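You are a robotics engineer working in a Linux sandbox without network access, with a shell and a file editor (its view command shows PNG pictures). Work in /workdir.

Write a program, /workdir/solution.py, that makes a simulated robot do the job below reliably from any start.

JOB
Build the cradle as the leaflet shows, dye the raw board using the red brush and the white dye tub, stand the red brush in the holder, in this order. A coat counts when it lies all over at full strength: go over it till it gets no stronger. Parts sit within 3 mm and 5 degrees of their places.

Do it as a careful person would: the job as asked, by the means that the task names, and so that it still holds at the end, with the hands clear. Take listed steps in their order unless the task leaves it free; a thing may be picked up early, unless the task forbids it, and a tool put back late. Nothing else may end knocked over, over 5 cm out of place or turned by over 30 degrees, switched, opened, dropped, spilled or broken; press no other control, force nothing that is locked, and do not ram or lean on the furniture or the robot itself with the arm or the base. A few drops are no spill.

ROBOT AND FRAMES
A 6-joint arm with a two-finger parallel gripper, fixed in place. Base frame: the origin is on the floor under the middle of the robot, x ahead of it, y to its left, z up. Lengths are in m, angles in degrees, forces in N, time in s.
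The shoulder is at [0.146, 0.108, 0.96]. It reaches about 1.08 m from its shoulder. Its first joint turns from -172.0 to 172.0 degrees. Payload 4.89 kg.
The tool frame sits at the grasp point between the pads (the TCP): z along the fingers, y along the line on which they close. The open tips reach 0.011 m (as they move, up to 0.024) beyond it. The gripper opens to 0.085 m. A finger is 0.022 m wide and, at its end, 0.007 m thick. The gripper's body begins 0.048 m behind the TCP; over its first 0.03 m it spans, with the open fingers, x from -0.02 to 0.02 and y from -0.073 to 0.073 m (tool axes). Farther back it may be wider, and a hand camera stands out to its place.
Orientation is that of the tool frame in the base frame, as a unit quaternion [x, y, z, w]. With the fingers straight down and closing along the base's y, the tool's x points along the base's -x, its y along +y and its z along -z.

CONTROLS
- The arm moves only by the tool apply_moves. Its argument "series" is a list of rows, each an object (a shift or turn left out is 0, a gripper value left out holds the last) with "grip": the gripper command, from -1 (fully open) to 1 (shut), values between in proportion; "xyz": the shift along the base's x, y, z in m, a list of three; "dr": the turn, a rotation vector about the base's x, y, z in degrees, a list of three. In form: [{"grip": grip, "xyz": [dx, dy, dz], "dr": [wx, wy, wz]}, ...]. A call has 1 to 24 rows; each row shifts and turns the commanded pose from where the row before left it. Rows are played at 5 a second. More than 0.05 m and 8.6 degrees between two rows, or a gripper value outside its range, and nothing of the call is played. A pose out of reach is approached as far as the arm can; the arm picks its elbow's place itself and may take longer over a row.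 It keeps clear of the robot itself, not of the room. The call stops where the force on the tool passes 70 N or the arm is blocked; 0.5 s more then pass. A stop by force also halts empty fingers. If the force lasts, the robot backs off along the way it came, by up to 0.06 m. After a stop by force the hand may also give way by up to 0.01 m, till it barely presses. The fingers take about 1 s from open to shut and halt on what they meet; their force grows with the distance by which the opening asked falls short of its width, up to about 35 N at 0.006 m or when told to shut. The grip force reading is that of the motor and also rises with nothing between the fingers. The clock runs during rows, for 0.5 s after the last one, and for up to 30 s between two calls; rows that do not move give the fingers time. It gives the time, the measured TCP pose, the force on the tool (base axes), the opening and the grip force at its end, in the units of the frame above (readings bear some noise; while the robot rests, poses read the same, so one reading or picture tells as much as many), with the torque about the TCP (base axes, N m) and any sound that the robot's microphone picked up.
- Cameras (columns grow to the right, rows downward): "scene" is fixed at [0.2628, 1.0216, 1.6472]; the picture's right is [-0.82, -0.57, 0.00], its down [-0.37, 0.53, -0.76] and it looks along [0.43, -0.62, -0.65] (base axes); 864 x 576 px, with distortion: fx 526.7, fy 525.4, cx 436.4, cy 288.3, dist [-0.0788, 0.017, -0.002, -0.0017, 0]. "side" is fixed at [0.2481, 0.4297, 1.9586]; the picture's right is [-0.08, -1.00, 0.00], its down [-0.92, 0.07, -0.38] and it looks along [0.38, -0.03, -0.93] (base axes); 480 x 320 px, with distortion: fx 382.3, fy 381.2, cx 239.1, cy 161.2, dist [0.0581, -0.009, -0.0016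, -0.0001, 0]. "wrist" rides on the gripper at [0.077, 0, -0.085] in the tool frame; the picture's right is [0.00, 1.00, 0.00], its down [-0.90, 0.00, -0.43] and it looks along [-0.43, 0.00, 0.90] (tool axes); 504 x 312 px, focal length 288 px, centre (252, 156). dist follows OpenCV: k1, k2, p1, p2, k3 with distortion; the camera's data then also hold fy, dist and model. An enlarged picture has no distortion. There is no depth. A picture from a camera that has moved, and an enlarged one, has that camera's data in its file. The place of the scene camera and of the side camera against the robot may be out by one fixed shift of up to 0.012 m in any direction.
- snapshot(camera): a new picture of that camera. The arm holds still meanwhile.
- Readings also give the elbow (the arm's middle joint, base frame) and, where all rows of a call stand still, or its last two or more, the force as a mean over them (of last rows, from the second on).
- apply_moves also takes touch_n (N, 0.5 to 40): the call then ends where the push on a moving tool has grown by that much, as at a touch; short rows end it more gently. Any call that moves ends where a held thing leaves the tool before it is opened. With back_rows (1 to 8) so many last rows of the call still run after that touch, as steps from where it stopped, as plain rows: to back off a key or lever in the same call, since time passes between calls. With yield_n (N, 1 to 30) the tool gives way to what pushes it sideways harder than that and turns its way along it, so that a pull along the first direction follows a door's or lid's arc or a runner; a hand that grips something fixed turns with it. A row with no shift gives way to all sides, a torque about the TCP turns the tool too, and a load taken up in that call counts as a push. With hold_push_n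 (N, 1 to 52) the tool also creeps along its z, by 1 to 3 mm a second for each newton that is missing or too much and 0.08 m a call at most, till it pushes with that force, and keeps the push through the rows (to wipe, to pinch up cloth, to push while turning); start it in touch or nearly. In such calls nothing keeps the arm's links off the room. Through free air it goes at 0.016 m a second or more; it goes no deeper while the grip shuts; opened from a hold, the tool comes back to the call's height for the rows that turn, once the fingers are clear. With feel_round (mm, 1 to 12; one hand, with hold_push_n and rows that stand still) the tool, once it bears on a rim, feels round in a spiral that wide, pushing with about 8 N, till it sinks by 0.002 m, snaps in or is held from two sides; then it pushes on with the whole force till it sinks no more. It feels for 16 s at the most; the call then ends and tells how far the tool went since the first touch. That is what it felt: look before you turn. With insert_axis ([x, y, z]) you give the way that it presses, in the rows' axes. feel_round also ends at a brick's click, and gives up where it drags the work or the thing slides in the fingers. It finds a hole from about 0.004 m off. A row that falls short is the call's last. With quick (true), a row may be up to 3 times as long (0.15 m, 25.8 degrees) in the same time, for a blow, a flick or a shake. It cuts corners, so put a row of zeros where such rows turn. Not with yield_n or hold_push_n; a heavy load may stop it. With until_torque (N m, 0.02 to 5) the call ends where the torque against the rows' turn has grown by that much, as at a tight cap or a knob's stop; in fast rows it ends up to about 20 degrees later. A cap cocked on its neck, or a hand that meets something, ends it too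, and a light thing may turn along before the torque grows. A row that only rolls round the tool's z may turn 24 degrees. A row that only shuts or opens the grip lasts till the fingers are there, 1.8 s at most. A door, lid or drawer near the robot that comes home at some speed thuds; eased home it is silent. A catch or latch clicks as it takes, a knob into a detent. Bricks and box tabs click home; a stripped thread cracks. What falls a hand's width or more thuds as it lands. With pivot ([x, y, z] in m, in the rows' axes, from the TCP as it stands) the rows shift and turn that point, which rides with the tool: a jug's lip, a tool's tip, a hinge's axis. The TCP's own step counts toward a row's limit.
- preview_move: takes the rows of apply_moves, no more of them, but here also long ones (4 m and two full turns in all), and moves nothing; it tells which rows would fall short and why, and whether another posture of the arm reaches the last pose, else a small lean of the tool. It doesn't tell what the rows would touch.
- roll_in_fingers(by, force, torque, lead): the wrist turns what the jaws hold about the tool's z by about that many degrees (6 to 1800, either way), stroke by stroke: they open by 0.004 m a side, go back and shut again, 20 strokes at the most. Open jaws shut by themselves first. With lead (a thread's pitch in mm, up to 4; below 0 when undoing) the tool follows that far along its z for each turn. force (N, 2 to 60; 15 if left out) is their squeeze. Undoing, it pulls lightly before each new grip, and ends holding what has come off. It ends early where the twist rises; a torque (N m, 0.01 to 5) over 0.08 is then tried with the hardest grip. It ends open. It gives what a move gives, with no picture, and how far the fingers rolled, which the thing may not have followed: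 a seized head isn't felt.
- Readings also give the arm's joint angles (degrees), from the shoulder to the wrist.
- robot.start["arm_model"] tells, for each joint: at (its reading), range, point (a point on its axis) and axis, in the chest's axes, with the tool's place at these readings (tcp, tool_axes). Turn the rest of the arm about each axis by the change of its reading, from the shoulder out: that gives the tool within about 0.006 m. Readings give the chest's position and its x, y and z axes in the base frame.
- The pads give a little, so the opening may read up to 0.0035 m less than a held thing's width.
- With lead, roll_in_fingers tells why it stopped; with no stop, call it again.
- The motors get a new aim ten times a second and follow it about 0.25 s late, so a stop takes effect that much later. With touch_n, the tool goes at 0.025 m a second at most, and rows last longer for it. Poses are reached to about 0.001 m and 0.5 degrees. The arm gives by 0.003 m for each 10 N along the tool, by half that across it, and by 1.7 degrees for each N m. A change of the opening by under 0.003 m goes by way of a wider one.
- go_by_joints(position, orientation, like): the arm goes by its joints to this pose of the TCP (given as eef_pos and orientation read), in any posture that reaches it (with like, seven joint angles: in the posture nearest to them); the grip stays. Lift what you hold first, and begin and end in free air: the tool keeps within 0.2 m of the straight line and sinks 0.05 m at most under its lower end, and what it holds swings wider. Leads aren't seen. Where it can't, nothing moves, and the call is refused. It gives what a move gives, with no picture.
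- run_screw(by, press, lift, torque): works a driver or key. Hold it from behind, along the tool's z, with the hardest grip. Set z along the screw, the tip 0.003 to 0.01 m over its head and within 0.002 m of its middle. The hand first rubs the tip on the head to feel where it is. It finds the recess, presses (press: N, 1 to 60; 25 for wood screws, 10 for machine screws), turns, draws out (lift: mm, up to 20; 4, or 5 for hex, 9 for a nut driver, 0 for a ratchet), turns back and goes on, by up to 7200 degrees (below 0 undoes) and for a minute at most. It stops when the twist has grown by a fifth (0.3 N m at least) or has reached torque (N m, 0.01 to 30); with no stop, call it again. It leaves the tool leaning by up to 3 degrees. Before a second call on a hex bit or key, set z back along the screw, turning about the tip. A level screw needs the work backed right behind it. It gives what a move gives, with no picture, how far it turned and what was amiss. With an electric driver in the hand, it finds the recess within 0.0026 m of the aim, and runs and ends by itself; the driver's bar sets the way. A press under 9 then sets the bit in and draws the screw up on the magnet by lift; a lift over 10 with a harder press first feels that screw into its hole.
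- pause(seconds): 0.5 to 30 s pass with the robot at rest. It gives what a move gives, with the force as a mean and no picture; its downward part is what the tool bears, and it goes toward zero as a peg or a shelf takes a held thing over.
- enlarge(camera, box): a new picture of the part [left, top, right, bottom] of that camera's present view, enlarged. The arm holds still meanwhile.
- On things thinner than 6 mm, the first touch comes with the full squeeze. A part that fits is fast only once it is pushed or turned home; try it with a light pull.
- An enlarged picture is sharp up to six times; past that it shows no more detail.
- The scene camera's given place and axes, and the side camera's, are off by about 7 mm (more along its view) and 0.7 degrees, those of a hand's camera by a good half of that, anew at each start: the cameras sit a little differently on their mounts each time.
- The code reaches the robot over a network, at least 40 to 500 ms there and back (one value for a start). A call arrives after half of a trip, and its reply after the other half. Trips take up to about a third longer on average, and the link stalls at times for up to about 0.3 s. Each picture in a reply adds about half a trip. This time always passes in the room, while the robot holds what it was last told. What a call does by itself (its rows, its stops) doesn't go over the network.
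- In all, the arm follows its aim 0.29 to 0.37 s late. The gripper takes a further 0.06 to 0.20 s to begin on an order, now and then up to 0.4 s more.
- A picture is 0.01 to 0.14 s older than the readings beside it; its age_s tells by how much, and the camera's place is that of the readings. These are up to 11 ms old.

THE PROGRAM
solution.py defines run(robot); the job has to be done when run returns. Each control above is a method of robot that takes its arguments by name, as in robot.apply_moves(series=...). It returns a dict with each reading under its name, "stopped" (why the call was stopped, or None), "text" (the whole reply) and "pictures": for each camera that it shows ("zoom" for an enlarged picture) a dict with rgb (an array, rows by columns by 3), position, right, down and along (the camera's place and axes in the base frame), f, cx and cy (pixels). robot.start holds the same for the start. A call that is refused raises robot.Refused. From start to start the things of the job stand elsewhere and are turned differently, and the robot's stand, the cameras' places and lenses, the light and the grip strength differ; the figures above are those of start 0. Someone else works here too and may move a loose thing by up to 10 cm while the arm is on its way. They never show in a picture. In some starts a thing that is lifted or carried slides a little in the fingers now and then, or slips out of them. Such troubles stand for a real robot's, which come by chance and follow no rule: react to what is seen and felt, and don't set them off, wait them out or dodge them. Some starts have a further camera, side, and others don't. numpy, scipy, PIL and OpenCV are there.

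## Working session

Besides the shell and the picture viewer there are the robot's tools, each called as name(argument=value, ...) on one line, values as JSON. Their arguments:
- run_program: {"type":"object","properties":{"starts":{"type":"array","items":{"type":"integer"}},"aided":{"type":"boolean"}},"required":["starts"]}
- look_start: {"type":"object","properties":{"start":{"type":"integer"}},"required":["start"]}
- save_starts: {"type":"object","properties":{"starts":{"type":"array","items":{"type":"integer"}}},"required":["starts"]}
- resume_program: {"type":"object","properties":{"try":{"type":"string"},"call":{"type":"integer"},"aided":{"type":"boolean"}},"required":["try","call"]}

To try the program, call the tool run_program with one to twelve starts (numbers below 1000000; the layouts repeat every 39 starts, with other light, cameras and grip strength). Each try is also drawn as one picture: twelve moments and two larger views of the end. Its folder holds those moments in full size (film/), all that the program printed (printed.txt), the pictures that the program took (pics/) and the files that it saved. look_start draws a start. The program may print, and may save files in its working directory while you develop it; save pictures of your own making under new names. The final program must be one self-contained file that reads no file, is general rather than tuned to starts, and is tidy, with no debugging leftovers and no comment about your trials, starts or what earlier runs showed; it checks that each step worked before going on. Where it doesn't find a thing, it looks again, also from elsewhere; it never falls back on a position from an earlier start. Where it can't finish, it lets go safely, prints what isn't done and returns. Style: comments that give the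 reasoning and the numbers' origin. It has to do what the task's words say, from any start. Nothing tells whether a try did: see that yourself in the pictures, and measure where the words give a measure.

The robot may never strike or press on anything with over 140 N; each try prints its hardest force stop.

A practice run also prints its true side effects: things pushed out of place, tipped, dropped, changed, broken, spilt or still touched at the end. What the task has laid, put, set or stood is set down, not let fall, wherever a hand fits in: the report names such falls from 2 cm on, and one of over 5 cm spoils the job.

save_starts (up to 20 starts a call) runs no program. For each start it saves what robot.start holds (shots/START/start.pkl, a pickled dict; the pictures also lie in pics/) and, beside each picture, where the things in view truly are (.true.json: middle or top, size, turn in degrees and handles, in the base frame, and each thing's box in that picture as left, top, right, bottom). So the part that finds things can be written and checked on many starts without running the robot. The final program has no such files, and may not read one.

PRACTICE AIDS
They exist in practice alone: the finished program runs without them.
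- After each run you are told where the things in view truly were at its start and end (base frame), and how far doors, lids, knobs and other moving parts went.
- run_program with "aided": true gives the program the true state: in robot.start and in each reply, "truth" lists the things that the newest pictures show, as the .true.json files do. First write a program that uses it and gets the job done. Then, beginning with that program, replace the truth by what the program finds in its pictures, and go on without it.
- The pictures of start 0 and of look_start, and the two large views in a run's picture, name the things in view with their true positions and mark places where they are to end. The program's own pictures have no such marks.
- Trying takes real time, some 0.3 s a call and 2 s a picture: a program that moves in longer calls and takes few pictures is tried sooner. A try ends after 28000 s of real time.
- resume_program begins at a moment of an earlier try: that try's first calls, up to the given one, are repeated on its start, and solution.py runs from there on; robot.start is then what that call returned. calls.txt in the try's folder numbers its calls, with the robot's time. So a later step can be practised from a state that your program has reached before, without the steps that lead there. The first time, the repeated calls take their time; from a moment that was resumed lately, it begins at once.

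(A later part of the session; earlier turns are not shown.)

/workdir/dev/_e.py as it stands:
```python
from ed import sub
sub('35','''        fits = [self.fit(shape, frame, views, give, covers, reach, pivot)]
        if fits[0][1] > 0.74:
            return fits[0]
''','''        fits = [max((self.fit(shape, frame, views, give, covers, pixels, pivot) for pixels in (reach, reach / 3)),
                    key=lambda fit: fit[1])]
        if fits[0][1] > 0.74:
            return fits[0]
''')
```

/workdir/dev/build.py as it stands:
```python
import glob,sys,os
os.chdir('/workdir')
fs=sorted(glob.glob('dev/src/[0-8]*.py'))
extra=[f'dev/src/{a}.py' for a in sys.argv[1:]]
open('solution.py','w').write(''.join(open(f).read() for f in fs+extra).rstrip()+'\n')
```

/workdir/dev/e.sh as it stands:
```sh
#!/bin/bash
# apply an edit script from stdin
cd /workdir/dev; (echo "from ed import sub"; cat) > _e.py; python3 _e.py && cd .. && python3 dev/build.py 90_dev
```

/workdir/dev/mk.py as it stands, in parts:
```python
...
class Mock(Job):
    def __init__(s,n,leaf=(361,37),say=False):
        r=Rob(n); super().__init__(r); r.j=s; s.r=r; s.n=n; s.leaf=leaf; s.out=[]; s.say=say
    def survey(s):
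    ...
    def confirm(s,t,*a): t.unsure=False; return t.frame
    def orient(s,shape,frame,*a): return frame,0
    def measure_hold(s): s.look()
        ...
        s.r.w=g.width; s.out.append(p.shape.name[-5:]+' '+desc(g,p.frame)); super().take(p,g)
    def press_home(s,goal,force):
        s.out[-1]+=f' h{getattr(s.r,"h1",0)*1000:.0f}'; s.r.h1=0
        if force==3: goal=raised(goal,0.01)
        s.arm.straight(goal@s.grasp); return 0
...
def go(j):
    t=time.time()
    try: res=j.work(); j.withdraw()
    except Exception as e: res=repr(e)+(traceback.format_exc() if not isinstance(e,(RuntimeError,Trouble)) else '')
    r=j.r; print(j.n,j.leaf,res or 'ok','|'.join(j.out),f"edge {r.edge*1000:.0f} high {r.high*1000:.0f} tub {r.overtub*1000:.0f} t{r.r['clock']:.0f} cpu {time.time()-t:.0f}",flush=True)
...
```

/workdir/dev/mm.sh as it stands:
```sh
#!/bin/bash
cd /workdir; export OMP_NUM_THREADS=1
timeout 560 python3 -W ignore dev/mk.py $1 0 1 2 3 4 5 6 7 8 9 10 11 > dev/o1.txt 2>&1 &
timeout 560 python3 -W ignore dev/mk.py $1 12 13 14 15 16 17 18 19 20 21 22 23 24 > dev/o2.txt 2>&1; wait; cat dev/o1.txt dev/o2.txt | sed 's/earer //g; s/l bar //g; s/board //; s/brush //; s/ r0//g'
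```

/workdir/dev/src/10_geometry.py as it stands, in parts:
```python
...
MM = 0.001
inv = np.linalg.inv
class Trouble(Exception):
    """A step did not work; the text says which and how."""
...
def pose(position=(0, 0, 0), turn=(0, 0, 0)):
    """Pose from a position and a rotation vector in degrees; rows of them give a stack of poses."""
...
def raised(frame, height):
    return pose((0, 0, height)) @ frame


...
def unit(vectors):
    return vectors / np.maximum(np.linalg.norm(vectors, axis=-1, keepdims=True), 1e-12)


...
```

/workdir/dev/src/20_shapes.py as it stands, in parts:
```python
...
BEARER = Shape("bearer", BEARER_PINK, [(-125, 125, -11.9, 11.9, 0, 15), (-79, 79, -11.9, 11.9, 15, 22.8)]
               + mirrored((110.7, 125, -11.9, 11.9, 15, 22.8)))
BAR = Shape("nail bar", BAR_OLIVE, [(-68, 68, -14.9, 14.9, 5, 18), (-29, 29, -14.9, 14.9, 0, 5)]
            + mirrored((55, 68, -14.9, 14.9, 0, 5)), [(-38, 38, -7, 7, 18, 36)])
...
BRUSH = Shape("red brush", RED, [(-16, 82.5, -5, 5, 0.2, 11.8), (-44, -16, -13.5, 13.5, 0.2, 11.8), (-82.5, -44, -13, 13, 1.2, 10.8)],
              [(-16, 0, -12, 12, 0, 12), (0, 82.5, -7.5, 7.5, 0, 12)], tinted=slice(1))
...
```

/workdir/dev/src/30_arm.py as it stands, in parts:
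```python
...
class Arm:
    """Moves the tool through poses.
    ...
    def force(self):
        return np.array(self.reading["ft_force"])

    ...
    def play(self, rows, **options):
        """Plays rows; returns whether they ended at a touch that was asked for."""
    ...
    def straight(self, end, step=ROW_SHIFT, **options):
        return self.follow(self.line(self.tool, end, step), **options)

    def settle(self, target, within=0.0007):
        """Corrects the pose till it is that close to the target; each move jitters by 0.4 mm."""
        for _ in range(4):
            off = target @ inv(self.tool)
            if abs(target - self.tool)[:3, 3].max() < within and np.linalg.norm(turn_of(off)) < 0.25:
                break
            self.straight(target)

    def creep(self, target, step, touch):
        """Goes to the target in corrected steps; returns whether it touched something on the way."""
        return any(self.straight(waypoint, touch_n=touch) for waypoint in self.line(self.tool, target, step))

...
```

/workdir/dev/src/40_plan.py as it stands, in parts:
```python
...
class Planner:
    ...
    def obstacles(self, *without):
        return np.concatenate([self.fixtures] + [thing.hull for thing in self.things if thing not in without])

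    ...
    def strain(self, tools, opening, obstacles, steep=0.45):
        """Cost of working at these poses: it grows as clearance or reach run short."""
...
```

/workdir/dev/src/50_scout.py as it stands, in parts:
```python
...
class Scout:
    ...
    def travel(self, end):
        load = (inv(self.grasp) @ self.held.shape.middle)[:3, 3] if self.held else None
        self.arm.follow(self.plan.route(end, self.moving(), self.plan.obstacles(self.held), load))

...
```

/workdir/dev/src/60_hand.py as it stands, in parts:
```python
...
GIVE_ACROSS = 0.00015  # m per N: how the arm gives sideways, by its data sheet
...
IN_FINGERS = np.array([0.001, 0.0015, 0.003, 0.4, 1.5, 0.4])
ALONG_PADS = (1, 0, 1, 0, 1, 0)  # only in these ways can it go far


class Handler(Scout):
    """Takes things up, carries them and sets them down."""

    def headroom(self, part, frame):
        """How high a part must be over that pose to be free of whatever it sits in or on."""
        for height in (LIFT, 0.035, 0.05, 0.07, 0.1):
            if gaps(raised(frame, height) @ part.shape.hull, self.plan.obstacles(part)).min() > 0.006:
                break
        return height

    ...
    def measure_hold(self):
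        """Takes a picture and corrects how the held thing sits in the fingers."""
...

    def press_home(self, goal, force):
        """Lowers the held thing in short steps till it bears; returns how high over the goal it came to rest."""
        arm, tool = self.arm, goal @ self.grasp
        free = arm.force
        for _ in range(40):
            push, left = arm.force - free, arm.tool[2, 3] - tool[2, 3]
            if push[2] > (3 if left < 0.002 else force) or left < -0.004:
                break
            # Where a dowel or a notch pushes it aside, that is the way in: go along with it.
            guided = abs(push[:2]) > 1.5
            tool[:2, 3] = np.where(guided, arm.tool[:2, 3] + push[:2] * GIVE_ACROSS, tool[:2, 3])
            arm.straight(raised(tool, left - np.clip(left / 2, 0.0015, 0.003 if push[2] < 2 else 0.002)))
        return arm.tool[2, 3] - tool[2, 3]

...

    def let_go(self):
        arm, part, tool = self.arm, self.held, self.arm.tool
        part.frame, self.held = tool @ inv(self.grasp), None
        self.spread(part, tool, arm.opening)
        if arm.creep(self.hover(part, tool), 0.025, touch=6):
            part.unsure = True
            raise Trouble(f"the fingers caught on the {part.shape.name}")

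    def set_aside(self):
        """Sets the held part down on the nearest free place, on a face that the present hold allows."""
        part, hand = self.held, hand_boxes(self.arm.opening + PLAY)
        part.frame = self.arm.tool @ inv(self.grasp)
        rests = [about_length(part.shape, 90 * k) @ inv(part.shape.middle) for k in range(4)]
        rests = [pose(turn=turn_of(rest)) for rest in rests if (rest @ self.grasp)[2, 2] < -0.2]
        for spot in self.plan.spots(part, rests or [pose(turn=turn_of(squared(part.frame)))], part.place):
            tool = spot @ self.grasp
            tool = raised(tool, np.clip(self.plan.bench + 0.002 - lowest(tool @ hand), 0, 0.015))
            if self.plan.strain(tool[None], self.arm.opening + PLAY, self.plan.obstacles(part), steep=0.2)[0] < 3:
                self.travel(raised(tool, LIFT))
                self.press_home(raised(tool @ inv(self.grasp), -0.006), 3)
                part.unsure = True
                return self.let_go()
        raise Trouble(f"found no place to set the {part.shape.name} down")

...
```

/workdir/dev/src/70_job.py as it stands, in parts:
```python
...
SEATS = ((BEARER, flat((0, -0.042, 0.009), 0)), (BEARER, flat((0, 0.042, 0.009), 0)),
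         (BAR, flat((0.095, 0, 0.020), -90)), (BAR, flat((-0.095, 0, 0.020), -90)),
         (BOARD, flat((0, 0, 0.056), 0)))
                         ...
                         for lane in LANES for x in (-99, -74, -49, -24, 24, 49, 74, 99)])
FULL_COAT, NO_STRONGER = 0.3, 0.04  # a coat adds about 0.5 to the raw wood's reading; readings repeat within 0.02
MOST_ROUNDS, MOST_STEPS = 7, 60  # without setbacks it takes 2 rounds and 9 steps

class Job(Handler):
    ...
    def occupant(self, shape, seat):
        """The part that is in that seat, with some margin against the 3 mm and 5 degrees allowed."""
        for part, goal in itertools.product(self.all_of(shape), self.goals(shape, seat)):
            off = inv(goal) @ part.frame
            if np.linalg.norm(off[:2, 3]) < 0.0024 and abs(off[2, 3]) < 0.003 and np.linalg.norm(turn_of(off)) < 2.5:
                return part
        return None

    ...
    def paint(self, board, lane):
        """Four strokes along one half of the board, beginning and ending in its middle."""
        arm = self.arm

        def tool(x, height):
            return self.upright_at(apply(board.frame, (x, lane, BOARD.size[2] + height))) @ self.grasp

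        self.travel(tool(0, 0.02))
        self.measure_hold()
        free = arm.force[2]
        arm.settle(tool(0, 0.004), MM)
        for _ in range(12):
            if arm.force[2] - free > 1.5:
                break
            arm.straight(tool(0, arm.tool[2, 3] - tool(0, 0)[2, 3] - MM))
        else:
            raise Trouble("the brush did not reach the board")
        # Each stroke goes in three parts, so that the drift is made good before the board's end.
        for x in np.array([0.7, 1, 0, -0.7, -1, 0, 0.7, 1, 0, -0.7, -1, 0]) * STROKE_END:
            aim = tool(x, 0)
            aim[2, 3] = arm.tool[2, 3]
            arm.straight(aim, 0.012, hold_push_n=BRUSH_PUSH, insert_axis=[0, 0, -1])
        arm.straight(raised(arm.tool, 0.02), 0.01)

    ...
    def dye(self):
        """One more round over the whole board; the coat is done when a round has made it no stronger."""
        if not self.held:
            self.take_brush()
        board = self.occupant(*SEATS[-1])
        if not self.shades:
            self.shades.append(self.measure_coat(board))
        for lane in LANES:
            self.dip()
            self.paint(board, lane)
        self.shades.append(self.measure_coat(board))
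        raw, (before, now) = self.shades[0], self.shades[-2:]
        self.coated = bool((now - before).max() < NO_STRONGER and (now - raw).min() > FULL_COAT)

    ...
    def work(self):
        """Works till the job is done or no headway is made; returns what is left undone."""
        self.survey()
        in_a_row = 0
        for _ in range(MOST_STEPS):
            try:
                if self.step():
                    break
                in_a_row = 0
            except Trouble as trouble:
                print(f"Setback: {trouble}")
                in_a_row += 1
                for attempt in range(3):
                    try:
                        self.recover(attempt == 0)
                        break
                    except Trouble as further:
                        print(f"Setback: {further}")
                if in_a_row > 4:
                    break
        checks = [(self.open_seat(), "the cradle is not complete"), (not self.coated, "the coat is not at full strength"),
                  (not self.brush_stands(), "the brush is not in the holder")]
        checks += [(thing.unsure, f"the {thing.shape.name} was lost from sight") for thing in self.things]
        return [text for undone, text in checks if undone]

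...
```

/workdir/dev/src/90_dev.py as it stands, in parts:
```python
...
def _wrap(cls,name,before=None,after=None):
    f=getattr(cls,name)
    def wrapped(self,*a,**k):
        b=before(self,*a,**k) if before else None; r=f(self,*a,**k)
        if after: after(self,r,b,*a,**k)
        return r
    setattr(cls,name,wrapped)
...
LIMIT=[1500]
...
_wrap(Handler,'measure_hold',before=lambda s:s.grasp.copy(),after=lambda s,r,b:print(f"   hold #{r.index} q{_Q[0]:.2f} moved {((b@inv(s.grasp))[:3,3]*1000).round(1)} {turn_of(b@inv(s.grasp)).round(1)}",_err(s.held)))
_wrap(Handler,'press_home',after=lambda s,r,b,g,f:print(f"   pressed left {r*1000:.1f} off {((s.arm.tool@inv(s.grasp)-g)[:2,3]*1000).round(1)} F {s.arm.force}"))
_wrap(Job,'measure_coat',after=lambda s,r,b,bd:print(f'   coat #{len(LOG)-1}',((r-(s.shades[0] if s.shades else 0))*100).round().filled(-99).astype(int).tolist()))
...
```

```bash
cd /workdir; dev/e.sh <<'EOF'
s=open('src/60_hand.py').read()
a=s.index("    def press_home("); b=s.index("    def let_go(")
s=s[:a]+'''    def press_home(self, goal):
        """Lowers the held thing in short steps till it bears; returns how high over the goal it came to rest."""
        arm, tool = self.arm, goal @ self.grasp
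        free = arm.force
        for _ in range(50):
            push, left = arm.force - free, arm.tool[2, 3] - tool[2, 3]
            if push[2] > (3 if left < SEATED else 5) or left < -0.012:
                break
            # Where a dowel or a notch pushes it aside, that is the way in: go along with it.
            guided = abs(push[:2]) > 1.5
            tool[:2, 3] = np.where(guided, arm.tool[:2, 3] + push[:2] * GIVE_ACROSS, tool[:2, 3])
            arm.straight(raised(tool, left - np.clip(left / 2, 0.0015, 0.003 if push[2] < 1.5 else 0.0015)))
        return arm.tool[2, 3] - tool[2, 3]

    def feel_about(self, goal):
        """Slides the held thing about under a light push, a millimetre at a time; returns whether it dropped in."""
        arm, start = self.arm, self.arm.tool
        for corner in FEELING:
            target = start[:3, 3] + goal[:3, :3] @ (*corner, 0) * MM
            for _ in range(10):
                way = (target - arm.tool[:3, 3]) * (1, 1, 0)
                if np.linalg.norm(way) < 0.0007 or arm.force @ unit(way) < -6:  # there, or against a wall
                    break
                step = unit(way) * min(np.linalg.norm(way), 0.0012)
                arm.play([{"xyz": step.tolist()}, {}], hold_push_n=LIGHT_PUSH, insert_axis=[0, 0, -1])
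                if arm.tool[2, 3] < start[2, 3] - 0.002:
                    return True
        return False

    def seat(self, goal):
        """Lowers the held thing into its place, by feel if it lands on a rim; returns whether it is in."""
        arm, home = self.arm, (goal @ self.grasp)[2, 3]
        # Held by its far end, the brush's length is known less well; and any depth in the holder will do.
        allowed = 0.015 if self.held.shape is BRUSH else SEATED
        if self.press_home(goal) < allowed:
            return True
        for _ in range(2):  # a bar drops twice: over the bearers, and into their notches
            if not self.feel_about(goal):
                break
            for _ in range(6):
                before = arm.tool[2, 3]
                arm.play([{}] * 5, hold_push_n=LIGHT_PUSH, insert_axis=[0, 0, -1], yield_n=2)
                if arm.tool[2, 3] > before - MM / 2:
                    break
            if arm.tool[2, 3] < home + allowed:
                return True
        return False

    def put(self, goal):
        """Carries the held thing to the goal, sets it down and lets go."""
        arm, part = self.arm, self.held
        height = self.headroom(part, goal)
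        self.travel(raised(goal @ self.grasp, height))
        for _ in range(2):
            self.measure_hold()
            tool = raised(goal @ self.grasp, 0.003)  # it may drop that last bit if the fingertips land first
            if not np.isfinite(self.plan.strain(tool[None], arm.opening, self.plan.obstacles(part))[0]):
                raise Trouble(f"the {part.shape.name} has slid too far in the fingers")
            arm.settle(raised(goal @ self.grasp, height - 0.004))
            if self.seat(goal):
                return self.let_go()
            arm.creep(raised(arm.tool, goal[2, 3] + height - (arm.tool @ inv(self.grasp))[2, 3]), 0.015, touch=20)
        raise Trouble(f"the {part.shape.name} would not go into its place")

'''+s[b:]
open('src/60_hand.py','w').write(s)
sub('60','''self.press_home(raised(tool @ inv(self.grasp), -0.006), 3)''','''self.press_home(tool @ inv(self.grasp))''')
sub('60','''ALONG_PADS = (1, 0, 1, 0, 1, 0)  # only in these ways can it go far
''','''ALONG_PADS = (1, 0, 1, 0, 1, 0)  # only in these ways can it go far
SEATED = 0.0028  # a part that is not in rests at least 5 mm high, the depth of the shallowest notch
LIGHT_PUSH = 3.5  # N: a harder push would turn a part in the fingers
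# Corners (mm) of the path on which a part is felt into its place: along it, across it, then in rows.
FEELING = ((4.5, 0), (-4.5, 0), (0, 0), (0, 3.5), (0, -3.5), (3, -3), (3, 3), (1.5, 3), (1.5, -3),
           (-1.5, -3), (-1.5, 3), (-3, 3), (-3, -3))
''')
sub('70','''        for _ in range(12):
            if arm.force[2] - free > 1.5:''','''        for _ in range(20):
            if arm.force[2] - free > 1.5:''')
sub('70','''        raw, (before, now) = self.shades[0], self.shades[-2:]
        self.coated = bool((now - before).max() < NO_STRONGER and (now - raw).min() > FULL_COAT)''','''        raw, (before, now) = self.shades[0], self.shades[-2:]
        self.coated = bool((now - before).max() < NO_STRONGER and (now - raw).min() > DYED)''')
sub('70','''FULL_COAT, NO_STRONGER = 0.3, 0.04  # a coat adds about 0.5 to the raw wood's reading; readings repeat within 0.02''','''DYED, NO_STRONGER = 0.15, 0.04  # a full coat adds 0.3 to 0.5 to the raw wood's reading, which repeats within 0.02''')
sub('70','''        in_a_row = 0
        for _ in range(MOST_STEPS):
            try:
                if self.step():
                    break
                in_a_row = 0
            except Trouble as trouble:
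                print(f"Setback: {trouble}")
                in_a_row += 1
''','''        farthest, setbacks = 0, 0
        for _ in range(MOST_STEPS):
            reached = sum(self.occupant(*seat) is not None for seat in SEATS) + len(self.shades)
            if reached > farthest:
                farthest, setbacks = reached, 0
            try:
                if self.step():
                    break
            except Trouble as trouble:
                print(f"Setback: {trouble}")
                setbacks += 1
''')
sub('70','''                if in_a_row > 4:
                    break''','''                if setbacks > MOST_SETBACKS:
                    break''')
sub('70','''MOST_ROUNDS, MOST_STEPS = 7, 60  # without setbacks it takes 2 rounds and 9 steps''','''MOST_ROUNDS, MOST_STEPS = 7, 80  # without setbacks it takes 2 rounds and 9 steps
MOST_SETBACKS = 10  # at any one stage of the work''')
sub('90_dev','''_wrap(Handler,'press_home',after=lambda s,r,b,g,f:''','''_wrap(Handler,'feel_about',before=lambda s,g:(s.arm.tool,s.arm.reading['clock']),after=lambda s,r,b,g:print(f"   felt {r} at {(g[:3,:3].T@(s.arm.tool-b[0])[:3,3]*1000).round(1)} in {s.arm.reading['clock']-b[1]:.0f}s F {s.arm.force}"))
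_wrap(Handler,'seat',after=lambda s,r,b,g:print(f"   seat {r} left {(s.arm.tool-g@s.grasp)[2,3]*1000:.1f} F {s.arm.force}"))
_wrap(Handler,'press_home',after=lambda s,r,b,g:''')
EOF
cat > dev/src/95_offset.py <<'EOF'
# test: the first lowering of each bearer and bar is aimed off on purpose
LIMIT[0]=900
_OFF=[]
_seat=Handler.seat; _settle=Arm.settle
def _bad_seat(self,goal):
    sh=self.held.shape
    if sh in(BEARER,BAR):
        k=len(_OFF); _OFF.append(1); rng=np.random.default_rng(k+int(abs(self.plan.origin[0,3])*1e4)); a=rng.uniform(0,2*np.pi); off=np.array([np.cos(a),np.sin(a)*0.8,0])*rng.uniform(2.8,3.6)*MM
        print('   aimed off by',(off*1000).round(1)); goal=goal@pose(off); self.arm.settle(raised(goal@self.grasp,self.arm.tool[2,3]-(goal@self.grasp)[2,3]))
    return _seat(self,goal)
Handler.seat=_bad_seat
def _nodye(self): self.coated=True
Job.dye=_nodye
EOF
python3 dev/build.py 90_dev 95_offset; sed -i 's/    def orient(s,shape,frame,\*a)/    def orient(s,shape,frame,*a)/; s/r=Rob(n); super().__init__(r);/r=Rob(n); super().__init__(r); s.eye.fit=lambda sh,f,*a,**k:(f,1);/; s/def press_home(s,goal,force):/def press_home(s,goal):/; /if force==3: goal=raised/d' dev/mk.py; python3 dev/build.py; time dev/mm.sh 357,49 | cut -c1-200
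```

```text
0 (357, 49) ok c0.6 t15 h51|c4.1 r5 t15 h40|c6.2 t40 h52|c0.8 t0 h52|c0.5 t0 h78|c0.8 t30|[ 0. 30. 92.] h56 edge 23 high 78 tub 0 t370 cpu 40
1 (357, 49) ok c0.6 t15 h51|c2.3 r5 t15 h40|c5.6 t55 h162|c1.3 t25 h52|c0.5 t0 h78|c0.8 t30|[-0. 30. 92.] h56 edge 30 high 162 tub 0 t355 cpu 52
2 (357, 49) ok c0.6 t15 h51|c3.8 r5 t5 h40|c6.2 t40 h52|c1.0 t0 h77|c0.5 t0 h78|c0.8 t30|[-0. 30. 92.] h56 edge 55 high 78 tub 0 t370 cpu 33
3 (357, 49) ok c0.6 t15 h81|c2.4 r-5 t15 h40|c5.5 t55 h122|c0.8 t0 h77|c0.5 t0 h78|c0.8 t30|[-0. 30. 92.] h56 edge 23 high 122 tub 0 t375 cpu 46
Setback: found no way to take the bearer
Setback: found no way to take the bearer
Setback: found no way to take the bearer
4 (357, 49) RuntimeError('stuck') c0.9 t20 h51 edge 61 high 51 tub 0 t104 cpu 15
5 (357, 49) ok c0.6 t15 h81|c2.2 t10 h41|c6.2 t40 h52|c0.9 t0 h52|c0.5 t0 h78|c0.8 t30|[-0. 30. 92.] h56 edge -171 high 81 tub 0 t359 cpu 40
6 (357, 49) ok c0.6 t15 h41|c1.9 t15 h41|c7.4 t15 h70|c1.0 tnan h52|c0.5 t0 h78|c0.8 t30|[-0. 30. 92.] h56 edge -58 high 78 tub 0 t366 cpu 116
7 (357, 49) ok c0.9 t20 h51|c2.4 r5 t10 h40|c6.8 t0 h22|c6.1 t40 h52|c0.8 t0 h52|c0.5 t0 h78|c0.8 t30|[-0. 30. 92.] h56 edge -19 high 78 tub 0 t416 cpu 130
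8 (357, 49) ok c0.6 t15 h51|c1.8 t20 h41|c6.2 t40 h52|c0.8 t0 h52|c0.5 t0 h78|c0.8 t30|[-0. 30. 92.] h56 edge -63 high 78 tub 0 t367 cpu 45
9 (357, 49) ok c2.1 t15 h51|c2.3 r5 t15 h40|c5.6 t55 h62|c0.7 t0 h52|c0.5 t0 h78|c0.8 t30|[-0. 30. 92.] h56 edge 46 high 78 tub 0 t362 cpu 38
12 (357, 49) ok c1.0 t20 h111|c3.3 r5 t0 h80|c6.6 t30 h92|c0.8 t0 h52|c0.6 t10 h78|c0.8 t30|[-0. 30. 92.] h56 edge 47 high 111 tub 115 t359 cpu 38
13 (357, 49) ok c0.9 t10 h51|c0.6 t10 h41|c6.9 t25 h52|c0.8 t0 h52|c0.5 t0 h78|c0.8 t30|[-0. 30. 92.] h56 edge 44 high 78 tub 0 t376 cpu 39
14 (357, 49) ok c0.6 t15 h51|c2.3 r5 t15 h40|c5.5 t55 h62|c0.8 t0 h62|c0.5 t0 h78|c0.8 t30|[ 0. 30. 92.] h56 edge 50 high 78 tub 0 t365 cpu 35
15 (357, 49) ok c0.7 t15 h41|c2.3 r5 t15 h40|c6.2 t40 h52|c5.8 r5 t15 h51|c0.5 t0 h78|c0.8 t30|[-0. 30. 92.] h56 edge -55 high 78 tub 0 t371 cpu 45
16 (357, 49) ok c0.6 t15 h51|c1.6 t25 h41|c6.1 t40 h52|c0.8 t0 h52|c0.6 t0 h78|c0.8 t30|[ 0. 30. 92.] h56 edge 42 high 78 tub 0 t379 cpu 35
17 (357, 49) ok c0.6 t10 h51|c9.7 r5 t5 h40|c5.4 t55 h162|c0.7 t0 h52|c0.5 t0 h78|c0.8 t30|[ 0. 30. 92.] h56 edge 43 high 162 tub 0 t374 cpu 41
18 (357, 49) ok c2.7 t10 h51|c0.6 t10 h41|c6.2 t40 h52|c0.6 t0 h77|c0.5 t0 h78|c0.8 t30|[-0. 30. 92.] h56 edge 42 high 78 tub 0 t360 cpu 39
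19 (357, 49) ok c1.4 t30 h51|c2.2 r5 t10 h40|c6.1 t40 h52|c0.7 t0 h52|c0.5 t0 h78|c0.8 t30|[-0. 30. 92.] h56 edge 49 high 78 tub 0 t356 cpu 32
20 (357, 49) ok c0.6 t15 h66|c5.4 r5 t10 h40|c5.6 t55 h122|c0.8 t0 h52|c0.5 t0 h78|c0.8 t30|[-0. 30. 92.] h56 edge -62 high 122 tub 0 t354 cpu 48
21 (357, 49) ok c3.2 t15 h51|c2.3 r5 t15 h40|c5.5 t55 h162|c0.9 t0 h52|c0.5 t0 h78|c0.8 t30|[ 0. 30. 92.] h56 edge 38 high 162 tub 0 t368 cpu 40
22 (357, 49) ok c0.6 t15 h41|c1.5 t15 h41|c6.2 t40 h52|c0.9 t0 h52|c0.5 t0 h78|c0.8 t30|[-0. 30. 92.] h56 edge -59 high 78 tub 0 t376 cpu 43
23 (357, 49) ok c2.4 t35 h51|c4.0 r-5 t15 h41|c6.0 t40 h62|c0.8 t0 h62|c0.6 t10 h78|c0.8 t30|[-0. 30. 92.] h56 edge -60 high 78 tub 0 t384 cpu 28
24 (357, 49) ok c0.6 t10 h51|c5.2 r5 t15 h40|c6.2 t40 h52|c0.8 t0 h52|c0.5 t0 h78|c0.8 t30|[-0. 30. 92.] h56 edge 52 high 78 tub 0 t372 cpu 37
real	9m20.053s
user	15m24.333s
sys	1m26.233s
```

```bash
cd /workdir; python3 dev/build.py 90_dev 95_offset
```

```text
(no output)
```

run_program(starts=[5,6,9,10,13,14], aided=true)

```text
start 5: the program ran to its end; ended at 559 s after 262 calls; force stops 0; side effects: none; picture: runs/022_start5/film.png
truly, at the start (base frame, m): notched bearer middle [0.699, 0.462, 0.812], turned -95.0 degrees; short nail bar middle [0.731, -0.079, 0.818], turned 178.0 degrees; notched bearer middle [0.759, 0.496, 0.812], turned 94.0 degrees; short nail bar middle [0.812, -0.266, 0.818], turned 70.0 degrees; raw board middle [0.723, 0.136, 0.808], turned -97.0 degrees; red brush middle [0.878, -0.165, 0.886], turned -90.0 degrees; white dye tub middle [0.866, -0.069, 0.828], turned 91.0 degrees; holder top [0.878, -0.165, 0.804], turned -90.0 degrees
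truly, at the end (base frame, m): notched bearer middle [0.897, 0.14, 0.821], turned -90.0 degrees; short nail bar middle [0.854, 0.235, 0.838], turned -90.0 degrees; notched bearer middle [0.813, 0.14, 0.821], turned 90.0 degrees; short nail bar middle [0.856, 0.045, 0.838], turned -90.0 degrees; raw board middle [0.856, 0.14, 0.864], turned -90.0 degrees; red brush middle [0.878, -0.165, 0.886], turned -90.0 degrees; white dye tub middle [0.866, -0.069, 0.828], turned 91.0 degrees; holder top [0.878, -0.165, 0.804], turned -90.0 degrees
  -3.1] in 2s F [-4.6  0.4  2.7]
   seat True left 1.3 F [-1.  -0.1  3.1]
   sight #27/1 q0.76 nail bar err [ 1.6 -0.5  0.2] yaw -0.1
take board t=477.1 cost 0.5 roll 0 w 0.056 at [-0.  0. 22.] z [-0. -0. -1.]
   sight #28/1 q0.97 board err [1.4 0.2 0.5] yaw 0.2
   sight #29/1 q0.97 board err [ 0.9 -0.4  0.5] yaw 0.2
   hold #30 q0.99 moved [-0.2  0.9 -0.4] [ 0.   0.4 -0. ] board err [ 0.9  0.1 -0.6] yaw 0.3
   hold #31 q0.71 moved [ 0.2 -0.2 -5.8] [-0.  -0.4 -0. ] board err [1.  0.1 0.1] yaw -0.4
   pressed left -0.5 off [-0.2 -0.1] F [ 0.6 -0.7  2.9]
   seat True left -0.5 F [ 0.6 -0.7  2.9]
   sight #32/1 q0.94 board err [ 1.3 -0.5  0.5] yaw -0.2
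   sight #34/2 q0.88 board err [ 1.2 -0.3  0.5] yaw -0.1
Done: cradle built, board dyed, brush in its holder.
cpu 72 clock 558.7 pictures 35

start 6: the program ran to its end; ended at 846 s after 362 calls; force stops 0; side effects: none; picture: runs/022_start6/film.png
truly, at the start (base frame, m): notched bearer middle [0.602, 0.459, 0.812], turned -88.0 degrees; short nail bar middle [0.766, -0.074, 0.818], turned -7.0 degrees; notched bearer middle [0.657, 0.448, 0.812], turned -91.0 degrees; short nail bar middle [0.627, -0.128, 0.818], turned 78.0 degrees; raw board middle [0.612, 0.165, 0.808], turned 84.0 degrees; red brush middle [0.778, -0.165, 0.886], turned -90.0 degrees; white dye tub middle [0.789, -0.271, 0.828], turned 77.0 degrees; holder top [0.778, -0.165, 0.804], turned -90.0 degrees
truly, at the end (base frame, m): notched bearer middle [0.797, 0.139, 0.821], turned -90.0 degrees; short nail bar middle [0.756, 0.044, 0.838], turned -90.0 degrees; notched bearer middle [0.713, 0.139, 0.821], turned -90.0 degrees; short nail bar middle [0.754, 0.234, 0.838], turned -90.0 degrees; raw board middle [0.756, 0.14, 0.864], turned 90.0 degrees; red brush middle [0.778, -0.165, 0.886], turned -90.0 degrees; white dye tub middle [0.789, -0.271, 0.828], turned 77.0 degrees; holder top [0.778, -0.165, 0.804], turned -90.0 degrees
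.6  0.7] F [-1.1 -0.6  4.9]
   seat True left 0.6 F [-1.1 -0.6  4.9]
   sight #53/1 q0.80 nail bar err [ 0.1 -1.3 -0. ] yaw 0.1
take board t=770.0 cost 0.5 roll 0 w 0.056 at [-0.  0. 22.] z [-0. -0. -1.]
   sight #54/1 q0.86 board err [ 0.5 -1.1  0.3] yaw 0.0
   sight #55/1 q0.92 board err [ 0.  -0.8  0.3] yaw -0.0
   hold #56 q1.00 moved [-0.  -0.4 -0.6] [-0.   0.  -0.1] board err [-1.  -1.8 -1.2] yaw 0.1
   hold #57 q0.82 moved [ 0.2 -0.3 -0.2] [-0.  -0.5  0. ] board err [-0.9 -1.2 -0.7] yaw -0.2
   pressed left -0.2 off [-0.   0.1] F [-0.3  0.5  1.8]
   seat True left -0.2 F [-0.3  0.5  1.8]
   sight #58/1 q0.94 board err [-0.1 -1.2  0.3] yaw 0.1
   sight #60/2 q0.94 board err [ 0.1 -1.1  0.3] yaw 0.1
Done: cradle built, board dyed, brush in its holder.
cpu 222 clock 845.9 pictures 61

start 9: the program ran to its end; ended at 495 s after 265 calls; force stops 0; side effects: none; picture: runs/022_start9/film.png
truly, at the start (base frame, m): notched bearer middle [0.66, 0.572, 0.812], turned -91.0 degrees; short nail bar middle [0.653, -0.024, 0.818], turned 177.0 degrees; notched bearer middle [0.709, 0.555, 0.812], turned -89.0 degrees; short nail bar middle [0.731, 0.024, 0.818], turned -14.0 degrees; raw board middle [0.646, 0.216, 0.808], turned -90.0 degrees; red brush middle [0.828, -0.065, 0.886], turned -90.0 degrees; white dye tub middle [0.841, 0.051, 0.828], turned -77.0 degrees; holder top [0.828, -0.065, 0.804], turned -90.0 degrees
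truly, at the end (base frame, m): notched bearer middle [0.847, 0.24, 0.821], turned -90.0 degrees; short nail bar middle [0.805, 0.335, 0.838], turned -90.0 degrees; notched bearer middle [0.763, 0.24, 0.821], turned -90.0 degrees; short nail bar middle [0.805, 0.146, 0.838], turned -90.0 degrees; raw board middle [0.806, 0.24, 0.864], turned -90.0 degrees; red brush middle [0.828, -0.065, 0.886], turned -90.0 degrees; white dye tub middle [0.841, 0.051, 0.828], turned -77.0 degrees; holder top [0.828, -0.065, 0.804], turned -90.0 degrees
 26s F [-0.1 -0.1 -0.6]
   seat True left 0.1 F [-0.3  0.7  3.1]
   sight #27/1 q0.80 nail bar err [ 0.7  0.5 -0.6] yaw -0.4
take board t=418.3 cost 0.5 roll 0 w 0.056 at [-0.  0. 22.] z [ 0.  0. -1.]
   sight #28/1 q0.92 board err [ 1.2  0.8 -0.3] yaw -0.2
   sight #29/1 q0.92 board err [ 0.9  0.8 -0.3] yaw -0.3
   hold #30 q0.99 moved [-0.2 -0.9 -0.6] [-0.   0.4 -0.2] board err [ 0.6  1.  -1.1] yaw -0.3
   hold #31 q0.88 moved [ 0.   0.2 -0. ] [ 0.  -0.   0.1] board err [ 1.1  0.9 -0.8] yaw -0.2
   pressed left -0.3 off [-0.   0.1] F [-0.6  0.3  4.5]
   seat True left -0.3 F [-0.6  0.3  4.5]
   sight #32/1 q0.87 board err [ 0.5  1.3 -0.3] yaw -0.2
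   sight #34/2 q0.90 board err [ 0.8  0.8 -0.3] yaw -0.1
Done: cradle built, board dyed, brush in its holder.
cpu 73 clock 495.0 pictures 35

start 10: the program ran to its end; ended at 645 s after 309 calls; force stops 0; side effects: none; picture: runs/022_start10/film.png
truly, at the start (base frame, m): notched bearer middle [0.693, 0.364, 0.812], turned -96.0 degrees; short nail bar middle [0.733, -0.15, 0.818], turned -5.0 degrees; notched bearer middle [0.756, 0.459, 0.812], turned -86.0 degrees; short nail bar middle [0.794, -0.286, 0.818], turned 177.0 degrees; raw board middle [0.729, 0.104, 0.808], turned -91.0 degrees; red brush middle [0.878, -0.165, 0.886], turned -90.0 degrees; white dye tub middle [0.881, -0.058, 0.828], turned -76.0 degrees; holder top [0.878, -0.165, 0.804], turned -90.0 degrees
truly, at the end (base frame, m): notched bearer middle [0.897, 0.14, 0.821], turned -90.0 degrees; short nail bar middle [0.855, 0.236, 0.838], turned -90.0 degrees; notched bearer middle [0.813, 0.14, 0.821], turned -90.0 degrees; short nail bar middle [0.855, 0.046, 0.838], turned -90.0 degrees; raw board middle [0.855, 0.14, 0.864], turned -90.0 degrees; red brush middle [0.878, -0.165, 0.886], turned -90.0 degrees; white dye tub middle [0.881, -0.058, 0.828], turned -76.0 degrees; holder top [0.878, -0.165, 0.804], turned -90.0 degrees
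of the fingers
find_again board [0.784 0.112 0.843] # 36
   found q0.62 [0.821 0.141 0.855] board err [-1.   1.5 -0.4] yaw 0.5
take board t=559.8 cost 0.0 roll 0 w 0.056 at [-0.  0. 13.] z [ 0.  0. -1.]
   sight #39/1 q0.95 board err [-1.   1.2 -0.4] yaw 0.5
   sight #40/1 q0.89 board err [-0.5  1.2 -0.4] yaw 0.5
   hold #41 q0.98 moved [ 0.1  0.9 -0.5] [ 0.  -0.3  0.2] board err [-0.6  0.3 -1. ] yaw -0.2 tilt 1/1
   hold #42 q0.90 moved [0.  0.3 0. ] [ 0.  -0.2  0. ] board err [-1.2  0.2 -1.1] yaw -0.1
   pressed left -0.4 off [-0.4  0.1] F [0.9 0.8 3.9]
   seat True left -0.4 F [0.9 0.8 3.9]
   sight #43/1 q0.88 board err [-1.5  0.9 -0.1] yaw 0.1
   sight #45/2 q0.89 board err [-1.6  1.2 -0.1] yaw -0.1
Done: cradle built, board dyed, brush in its holder.
cpu 109 clock 644.9 pictures 46

start 13: the program ran to its end; ended at 530 s after 233 calls; force stops 0; side effects: none; picture: runs/022_start13/film.png
truly, at the start (base frame, m): notched bearer middle [0.694, 0.437, 0.812], turned -90.0 degrees; short nail bar middle [0.738, -0.044, 0.818], turned 23.0 degrees; notched bearer middle [0.745, 0.465, 0.812], turned -88.0 degrees; short nail bar middle [0.852, -0.069, 0.818], turned -4.0 degrees; raw board middle [0.72, 0.169, 0.808], turned 80.0 degrees; red brush middle [0.878, -0.165, 0.886], turned -90.0 degrees; white dye tub middle [0.785, -0.279, 0.828], turned 81.0 degrees; holder top [0.878, -0.165, 0.804], turned -90.0 degrees
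truly, at the end (base frame, m): notched bearer middle [0.897, 0.14, 0.821], turned -90.0 degrees; short nail bar middle [0.854, 0.235, 0.838], turned -90.0 degrees; notched bearer middle [0.813, 0.14, 0.821], turned -90.0 degrees; short nail bar middle [0.855, 0.046, 0.838], turned -90.0 degrees; raw board middle [0.855, 0.14, 0.864], turned 90.0 degrees; red brush middle [0.878, -0.165, 0.886], turned -90.0 degrees; white dye tub middle [0.785, -0.279, 0.828], turned 81.0 degrees; holder top [0.878, -0.165, 0.804], turned -90.0 degrees
3.1] in 10s F [ 0.3 -3.7 -1.6]
   seat True left -0.1 F [-0.2 -0.3  3.9]
   sight #27/1 q0.79 nail bar err [-1.3 -0.4  0.3] yaw -0.0
take board t=431.3 cost 0.5 roll 0 w 0.056 at [-0.  0. 22.] z [ 0.  0. -1.]
   sight #28/1 q0.83 board err [-0.6 -0.1  0.6] yaw 0.2
   sight #29/1 q0.84 board err [-0.9 -0.1  0.6] yaw 0.2
   hold #30 q0.99 moved [-0.   0.6 -0.9] [0.  0.1 0.2] board err [-1.   0.4  0. ] yaw -0.1
   hold #31 q0.91 moved [-0.  -0.2 -0.2] [-0.   0.1  0. ] board err [-0.1 -0.  -0.7] yaw 0.3
   pressed left -0.5 off [0.3 0.1] F [-0.9  1.   3.3]
   seat True left -0.5 F [-0.9  1.   3.3]
   sight #32/1 q0.89 board err [-0.4  0.1  0.6] yaw -0.0
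   sight #34/2 q0.93 board err [-0.6 -0.1  0.6] yaw -0.1
Done: cradle built, board dyed, brush in its holder.
cpu 75 clock 529.8 pictures 35

start 14: the program ran to its end; ended at 569 s after 297 calls; force stops 0; side effects: none; picture: runs/022_start14/film.png
truly, at the start (base frame, m): notched bearer middle [0.7, 0.588, 0.812], turned 85.0 degrees; short nail bar middle [0.767, -0.106, 0.818], turned -153.0 degrees; notched bearer middle [0.76, 0.592, 0.812], turned -92.0 degrees; short nail bar middle [0.731, 0.105, 0.818], turned 17.0 degrees; raw board middle [0.724, 0.311, 0.808], turned -85.0 degrees; red brush middle [0.878, -0.015, 0.886], turned -90.0 degrees; white dye tub middle [0.844, 0.099, 0.828], turned -178.0 degrees
truly, at the end (base frame, m): notched bearer middle [0.897, 0.29, 0.821], turned 90.0 degrees; short nail bar middle [0.854, 0.386, 0.838], turned -90.0 degrees; notched bearer middle [0.813, 0.29, 0.821], turned -90.0 degrees; short nail bar middle [0.856, 0.196, 0.838], turned -90.0 degrees; raw board middle [0.855, 0.291, 0.864], turned -90.0 degrees; red brush middle [0.878, -0.015, 0.886], turned -90.0 degrees; white dye tub middle [0.844, 0.099, 0.828], turned -178.0 degrees; holder top [0.878, -0.015, 0.804], turned -90.0 degrees
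5 -1.  -2.9] in 25s F [ 0.6 -0.8 -1.6]
   seat True left 0.5 F [ 0.3 -0.7  2.5]
   sight #33/1 q0.89 nail bar err [0.1 1.1 0.3] yaw 0.2
take board t=488.8 cost 0.5 roll 0 w 0.056 at [-0.  0. 22.] z [ 0. -0. -1.]
   sight #34/1 q0.84 board err [-0.2  1.3  0.6] yaw -0.4
   sight #35/1 q0.82 board err [-0.7  1.2  0.6] yaw -0.4
   hold #36 q0.99 moved [ 0.1  0.1 -1.2] [ 0.  -0.2  0. ] board err [ 0.4  1.  -0.8] yaw -0.3
   hold #37 q0.86 moved [ 0.1 -0.1 -0.2] [-0.  -0.2 -0.1] board err [ 0.2  1.1 -0.9] yaw 0.1
   pressed left -0.9 off [0.1 0.5] F [0.2 0.  3.5]
   seat True left -0.9 F [0.2 0.  3.5]
   sight #38/1 q0.89 board err [-0.2  1.   0.6] yaw 0.1
   sight #40/2 q0.90 board err [-0.2  1.   0.6] yaw 0.1
Done: cradle built, board dyed, brush in its holder.
cpu 95 clock 569.3 pictures 41
```

```bash
cd /workdir; for s in 5 6 9 10 13 14; do echo == $s; grep -E "aimed|felt|seat|pressed|Setback|^take|found|leaflet" runs/022_start$s/printed.txt | sed 's/  */ /g' | cut -c1-75 | awk '/^take|Setback|found|leaflet/{printf "\n%s",substr($0,1,62);next} /pressed/{printf " |P%s",$3;next} /aimed/{printf " off%s%s%s",$4,$5,$6;next} /felt/{sub(/ F .*/,"");printf " |%s",$0;next} /seat/{printf " |%s %s",$2,$4}'; done
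```

```text
== 5

 leaflet [356.6 49.2 0. ] -90.4 
take bearer t=42.4 cost 1.0 roll 0 w 0.024 at [ 6. 0. 29.] z [ off[-1.2-2.0. |P9.3 | felt True at [ 1.4 0.3 -2.7] in 12s |True 0.2
take bearer t=153.2 cost 2.4 roll 0 w 0.024 at [-18. 0. 28.] z off[-1.12.70. |P12.0 | felt True at [ 0.4 -2.9 -3.9] in 36s |True 0.2
take nail bar t=271.7 cost 6.1 roll 0 w 0.030 at [-73. 0. 28.] off[-3.-1.60. |P0.8 |True 0.8
take nail bar t=354.1 cost 0.9 roll 0 w 0.030 at [-0. 0. 26.]  off[1.12.40. |P7.5 | felt True at [-0.5 -0.8 -2.1] in 26s | felt True at [ 0.1 0. -3.1] in 2s |True 1.3
take board t=477.1 cost 0.5 roll 0 w 0.056 at [-0. 0. 22.] z [ |P-0.5 |True -0.5== 6

 leaflet [369.1 61.3 0. ] -90.8 
take bearer t=40.7 cost 0.7 roll 0 w 0.024 at [-5. 0. 29.] z [ off[-3.2-0.80. |P11.2 | felt True at [ 2.5 -0.3 -2.7] in 4s |True 1.0
take bearer t=146.3 cost 4.7 roll 5 w 0.024 at [16. 0. 27.] z 
Setback: it slipped out of the fingers
 found q0.88 [0.638 0.441 0.8 ] bearer err [ 0.5 -1.3 -0. ] ya
take bearer t=213.0 cost 0.7 roll 0 w 0.024 at [ 5. 0. 29.] z  off[-0.3-2.40. |P2.0 |True 2.0
take nail bar t=307.9 cost 4.8 roll 0 w 0.030 at [-0. 0. 26.]  off[-3.2-0.90. |P0.2 |True 0.2
take nail bar t=424.2 cost 3.9 roll 0 w 0.030 at [-22. 0. 27.]
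Setback: the nail bar is not where it was
 found q0.84 [ 0.696 -0.091 0.8 ] nail bar err [ 0.2 -1.8 -0. 
take nail bar t=463.7 cost 4.4 roll 0 w 0.030 at [-0. 0. 26.]  off[-2.71.20. |P-0.3 |True -0.3
take nail bar t=545.6 cost 3.9 roll 0 w 0.030 at [-22. 0. 27.] off[-3.3-0.90. |P1.6 |True 1.6
take nail bar t=623.3 cost 0.8 roll 0 w 0.030 at [ 4. 0. 28.] 
Setback: it slipped out of the fingers
 found q0.93 [ 0.774 -0.076 0.8 ] nail bar err [ 0.7 -1.7 -0. 
take nail bar t=679.5 cost 0.8 roll 0 w 0.030 at [ 4. 0. 28.]  off[1.7-2. |P0.6 |True 0.6
take board t=770.0 cost 0.5 roll 0 w 0.056 at [-0. 0. 22.] z [ |P-0.2 |True -0.2== 9

 leaflet [370.1 55. 0. ] -92.5 
take bearer t=39.5 cost 2.0 roll 0 w 0.024 at [ 5. 0. 29.] z [ off[-2.31.70. |P10.9 | felt True at [ 1.7 -2.2 -2.9] in 40s |True 0.6
take bearer t=184.2 cost 3.4 roll 5 w 0.024 at [-18. 0. 28.] z off[3.3-0.5 |P9.6 | felt True at [-0.8 -0.4 -3.6] in 5s |True 1.4
take nail bar t=254.6 cost 3.8 roll 0 w 0.030 at [-22. 0. 27.] off[-1.2-2.30. |P2.7 |True 2.7
take nail bar t=335.9 cost 0.7 roll 0 w 0.030 at [-0. 0. 26.]  off[-0.8-2.70. |P6.3 | felt True at [ 0.1 2.5 -4.6] in 26s |True 0.1
take board t=418.3 cost 0.5 roll 0 w 0.056 at [-0. 0. 22.] z [ |P-0.3 |True -0.3== 10

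 leaflet [359.8 48.6 0. ] -91.4 
take bearer t=40.6 cost 0.5 roll 0 w 0.024 at [-0. 0. 27.] z [ off[0.12.50. |P0.2 |True 0.2
take bearer t=142.6 cost 1.0 roll 0 w 0.024 at [-5. 0. 29.] z  off[-0.82.40. |P10.2 | felt True at [ 1.3 -0.4 -2.6] in 4s |True 1.3
take nail bar t=217.4 cost 6.1 roll 0 w 0.030 at [-73. 0. 28.] off[3.31.0. |P4.8 | felt True at [-2.7 -0.2 -2.4] in 49s |True -0.2
take nail bar t=338.3 cost 0.8 roll 0 w 0.030 at [-0. 0. 26.] 
Setback: it slipped out of the fingers
 found q0.94 [ 0.782 -0.279 0.8 ] nail bar err [-0.7 1.3 -0.4]
take nail bar t=390.3 cost 0.8 roll 0 w 0.030 at [-0. 0. 26.]  off[0.42.20. |P5.6 | felt True at [ 0.5 0.1 -3. ] in 1s |True -0.3
take board t=490.1 cost 0.5 roll 0 w 0.056 at [-0. 0. 22.] z [
Setback: it slipped out of the fingers
 found q0.62 [0.821 0.141 0.855] board err [-1. 1.5 -0.4] yaw 
take board t=559.8 cost 0.0 roll 0 w 0.056 at [-0. 0. 13.] z [ |P-0.4 |True -0.4== 13

 leaflet [367.6 49.5 0. ] -93.3 
take bearer t=46.0 cost 1.0 roll 0 w 0.024 at [ 1. 0. 28.] z [ off[-2.91.50. |P13.4 | felt True at [ 2.9 -1. -2.8] in 3s | felt True at [ 0.6 0.3 -2.8] in 1s |True 0.5
take bearer t=165.5 cost 0.5 roll 0 w 0.024 at [-1. 0. 28.] z  off[-2.9-0.70. |P-0.2 |True -0.2
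take nail bar t=248.3 cost 4.1 roll 0 w 0.030 at [-23. 0. 26.] off[-0.6-2.40. |P-1.2 |True -1.2
take nail bar t=347.0 cost 0.9 roll 0 w 0.030 at [ 4. 0. 28.]  off[-2.21.70. |P5.6 | felt True at [ 1. -0.2 -3.1] in 10s |True -0.1
take board t=431.3 cost 0.5 roll 0 w 0.056 at [-0. 0. 22.] z [ |P-0.5 |True -0.5== 14

 leaflet [366.9 51. 0. ] -89.7 
take bearer t=41.3 cost 0.6 roll 0 w 0.024 at [ 4. 0. 29.] z [
Setback: it slipped out of the fingers
 found q0.86 [0.698 0.522 0.8 ] bearer err [-0.3 1.4 0.3] yaw 
take bearer t=125.7 cost 0.6 roll 0 w 0.024 at [ 4. 0. 29.] z  off[1.91.70. |P9.1 | felt True at [-0.1 -0.4 -2.7] in 21s |True 0.1
take bearer t=233.4 cost 2.3 roll 5 w 0.024 at [ 4. 0. 29.] z  off[-0.5-2.60. |P-0.3 |True -0.3
take nail bar t=300.7 cost 3.0 roll 0 w 0.030 at [-18. 0. 27.] off[2.9-0.1 |P4.5 | felt True at [-4.8 -0.2 -2.2] in 15s |True 0.1
take nail bar t=393.9 cost 0.8 roll 0 w 0.030 at [-0. 0. 26.]  off[1.2.70. |P7.1 | felt True at [-0.5 -1. -2.9] in 25s |True 0.5
take board t=488.8 cost 0.5 roll 0 w 0.056 at [-0. 0. 22.] z [ |P-0.9 |True -0.9
```

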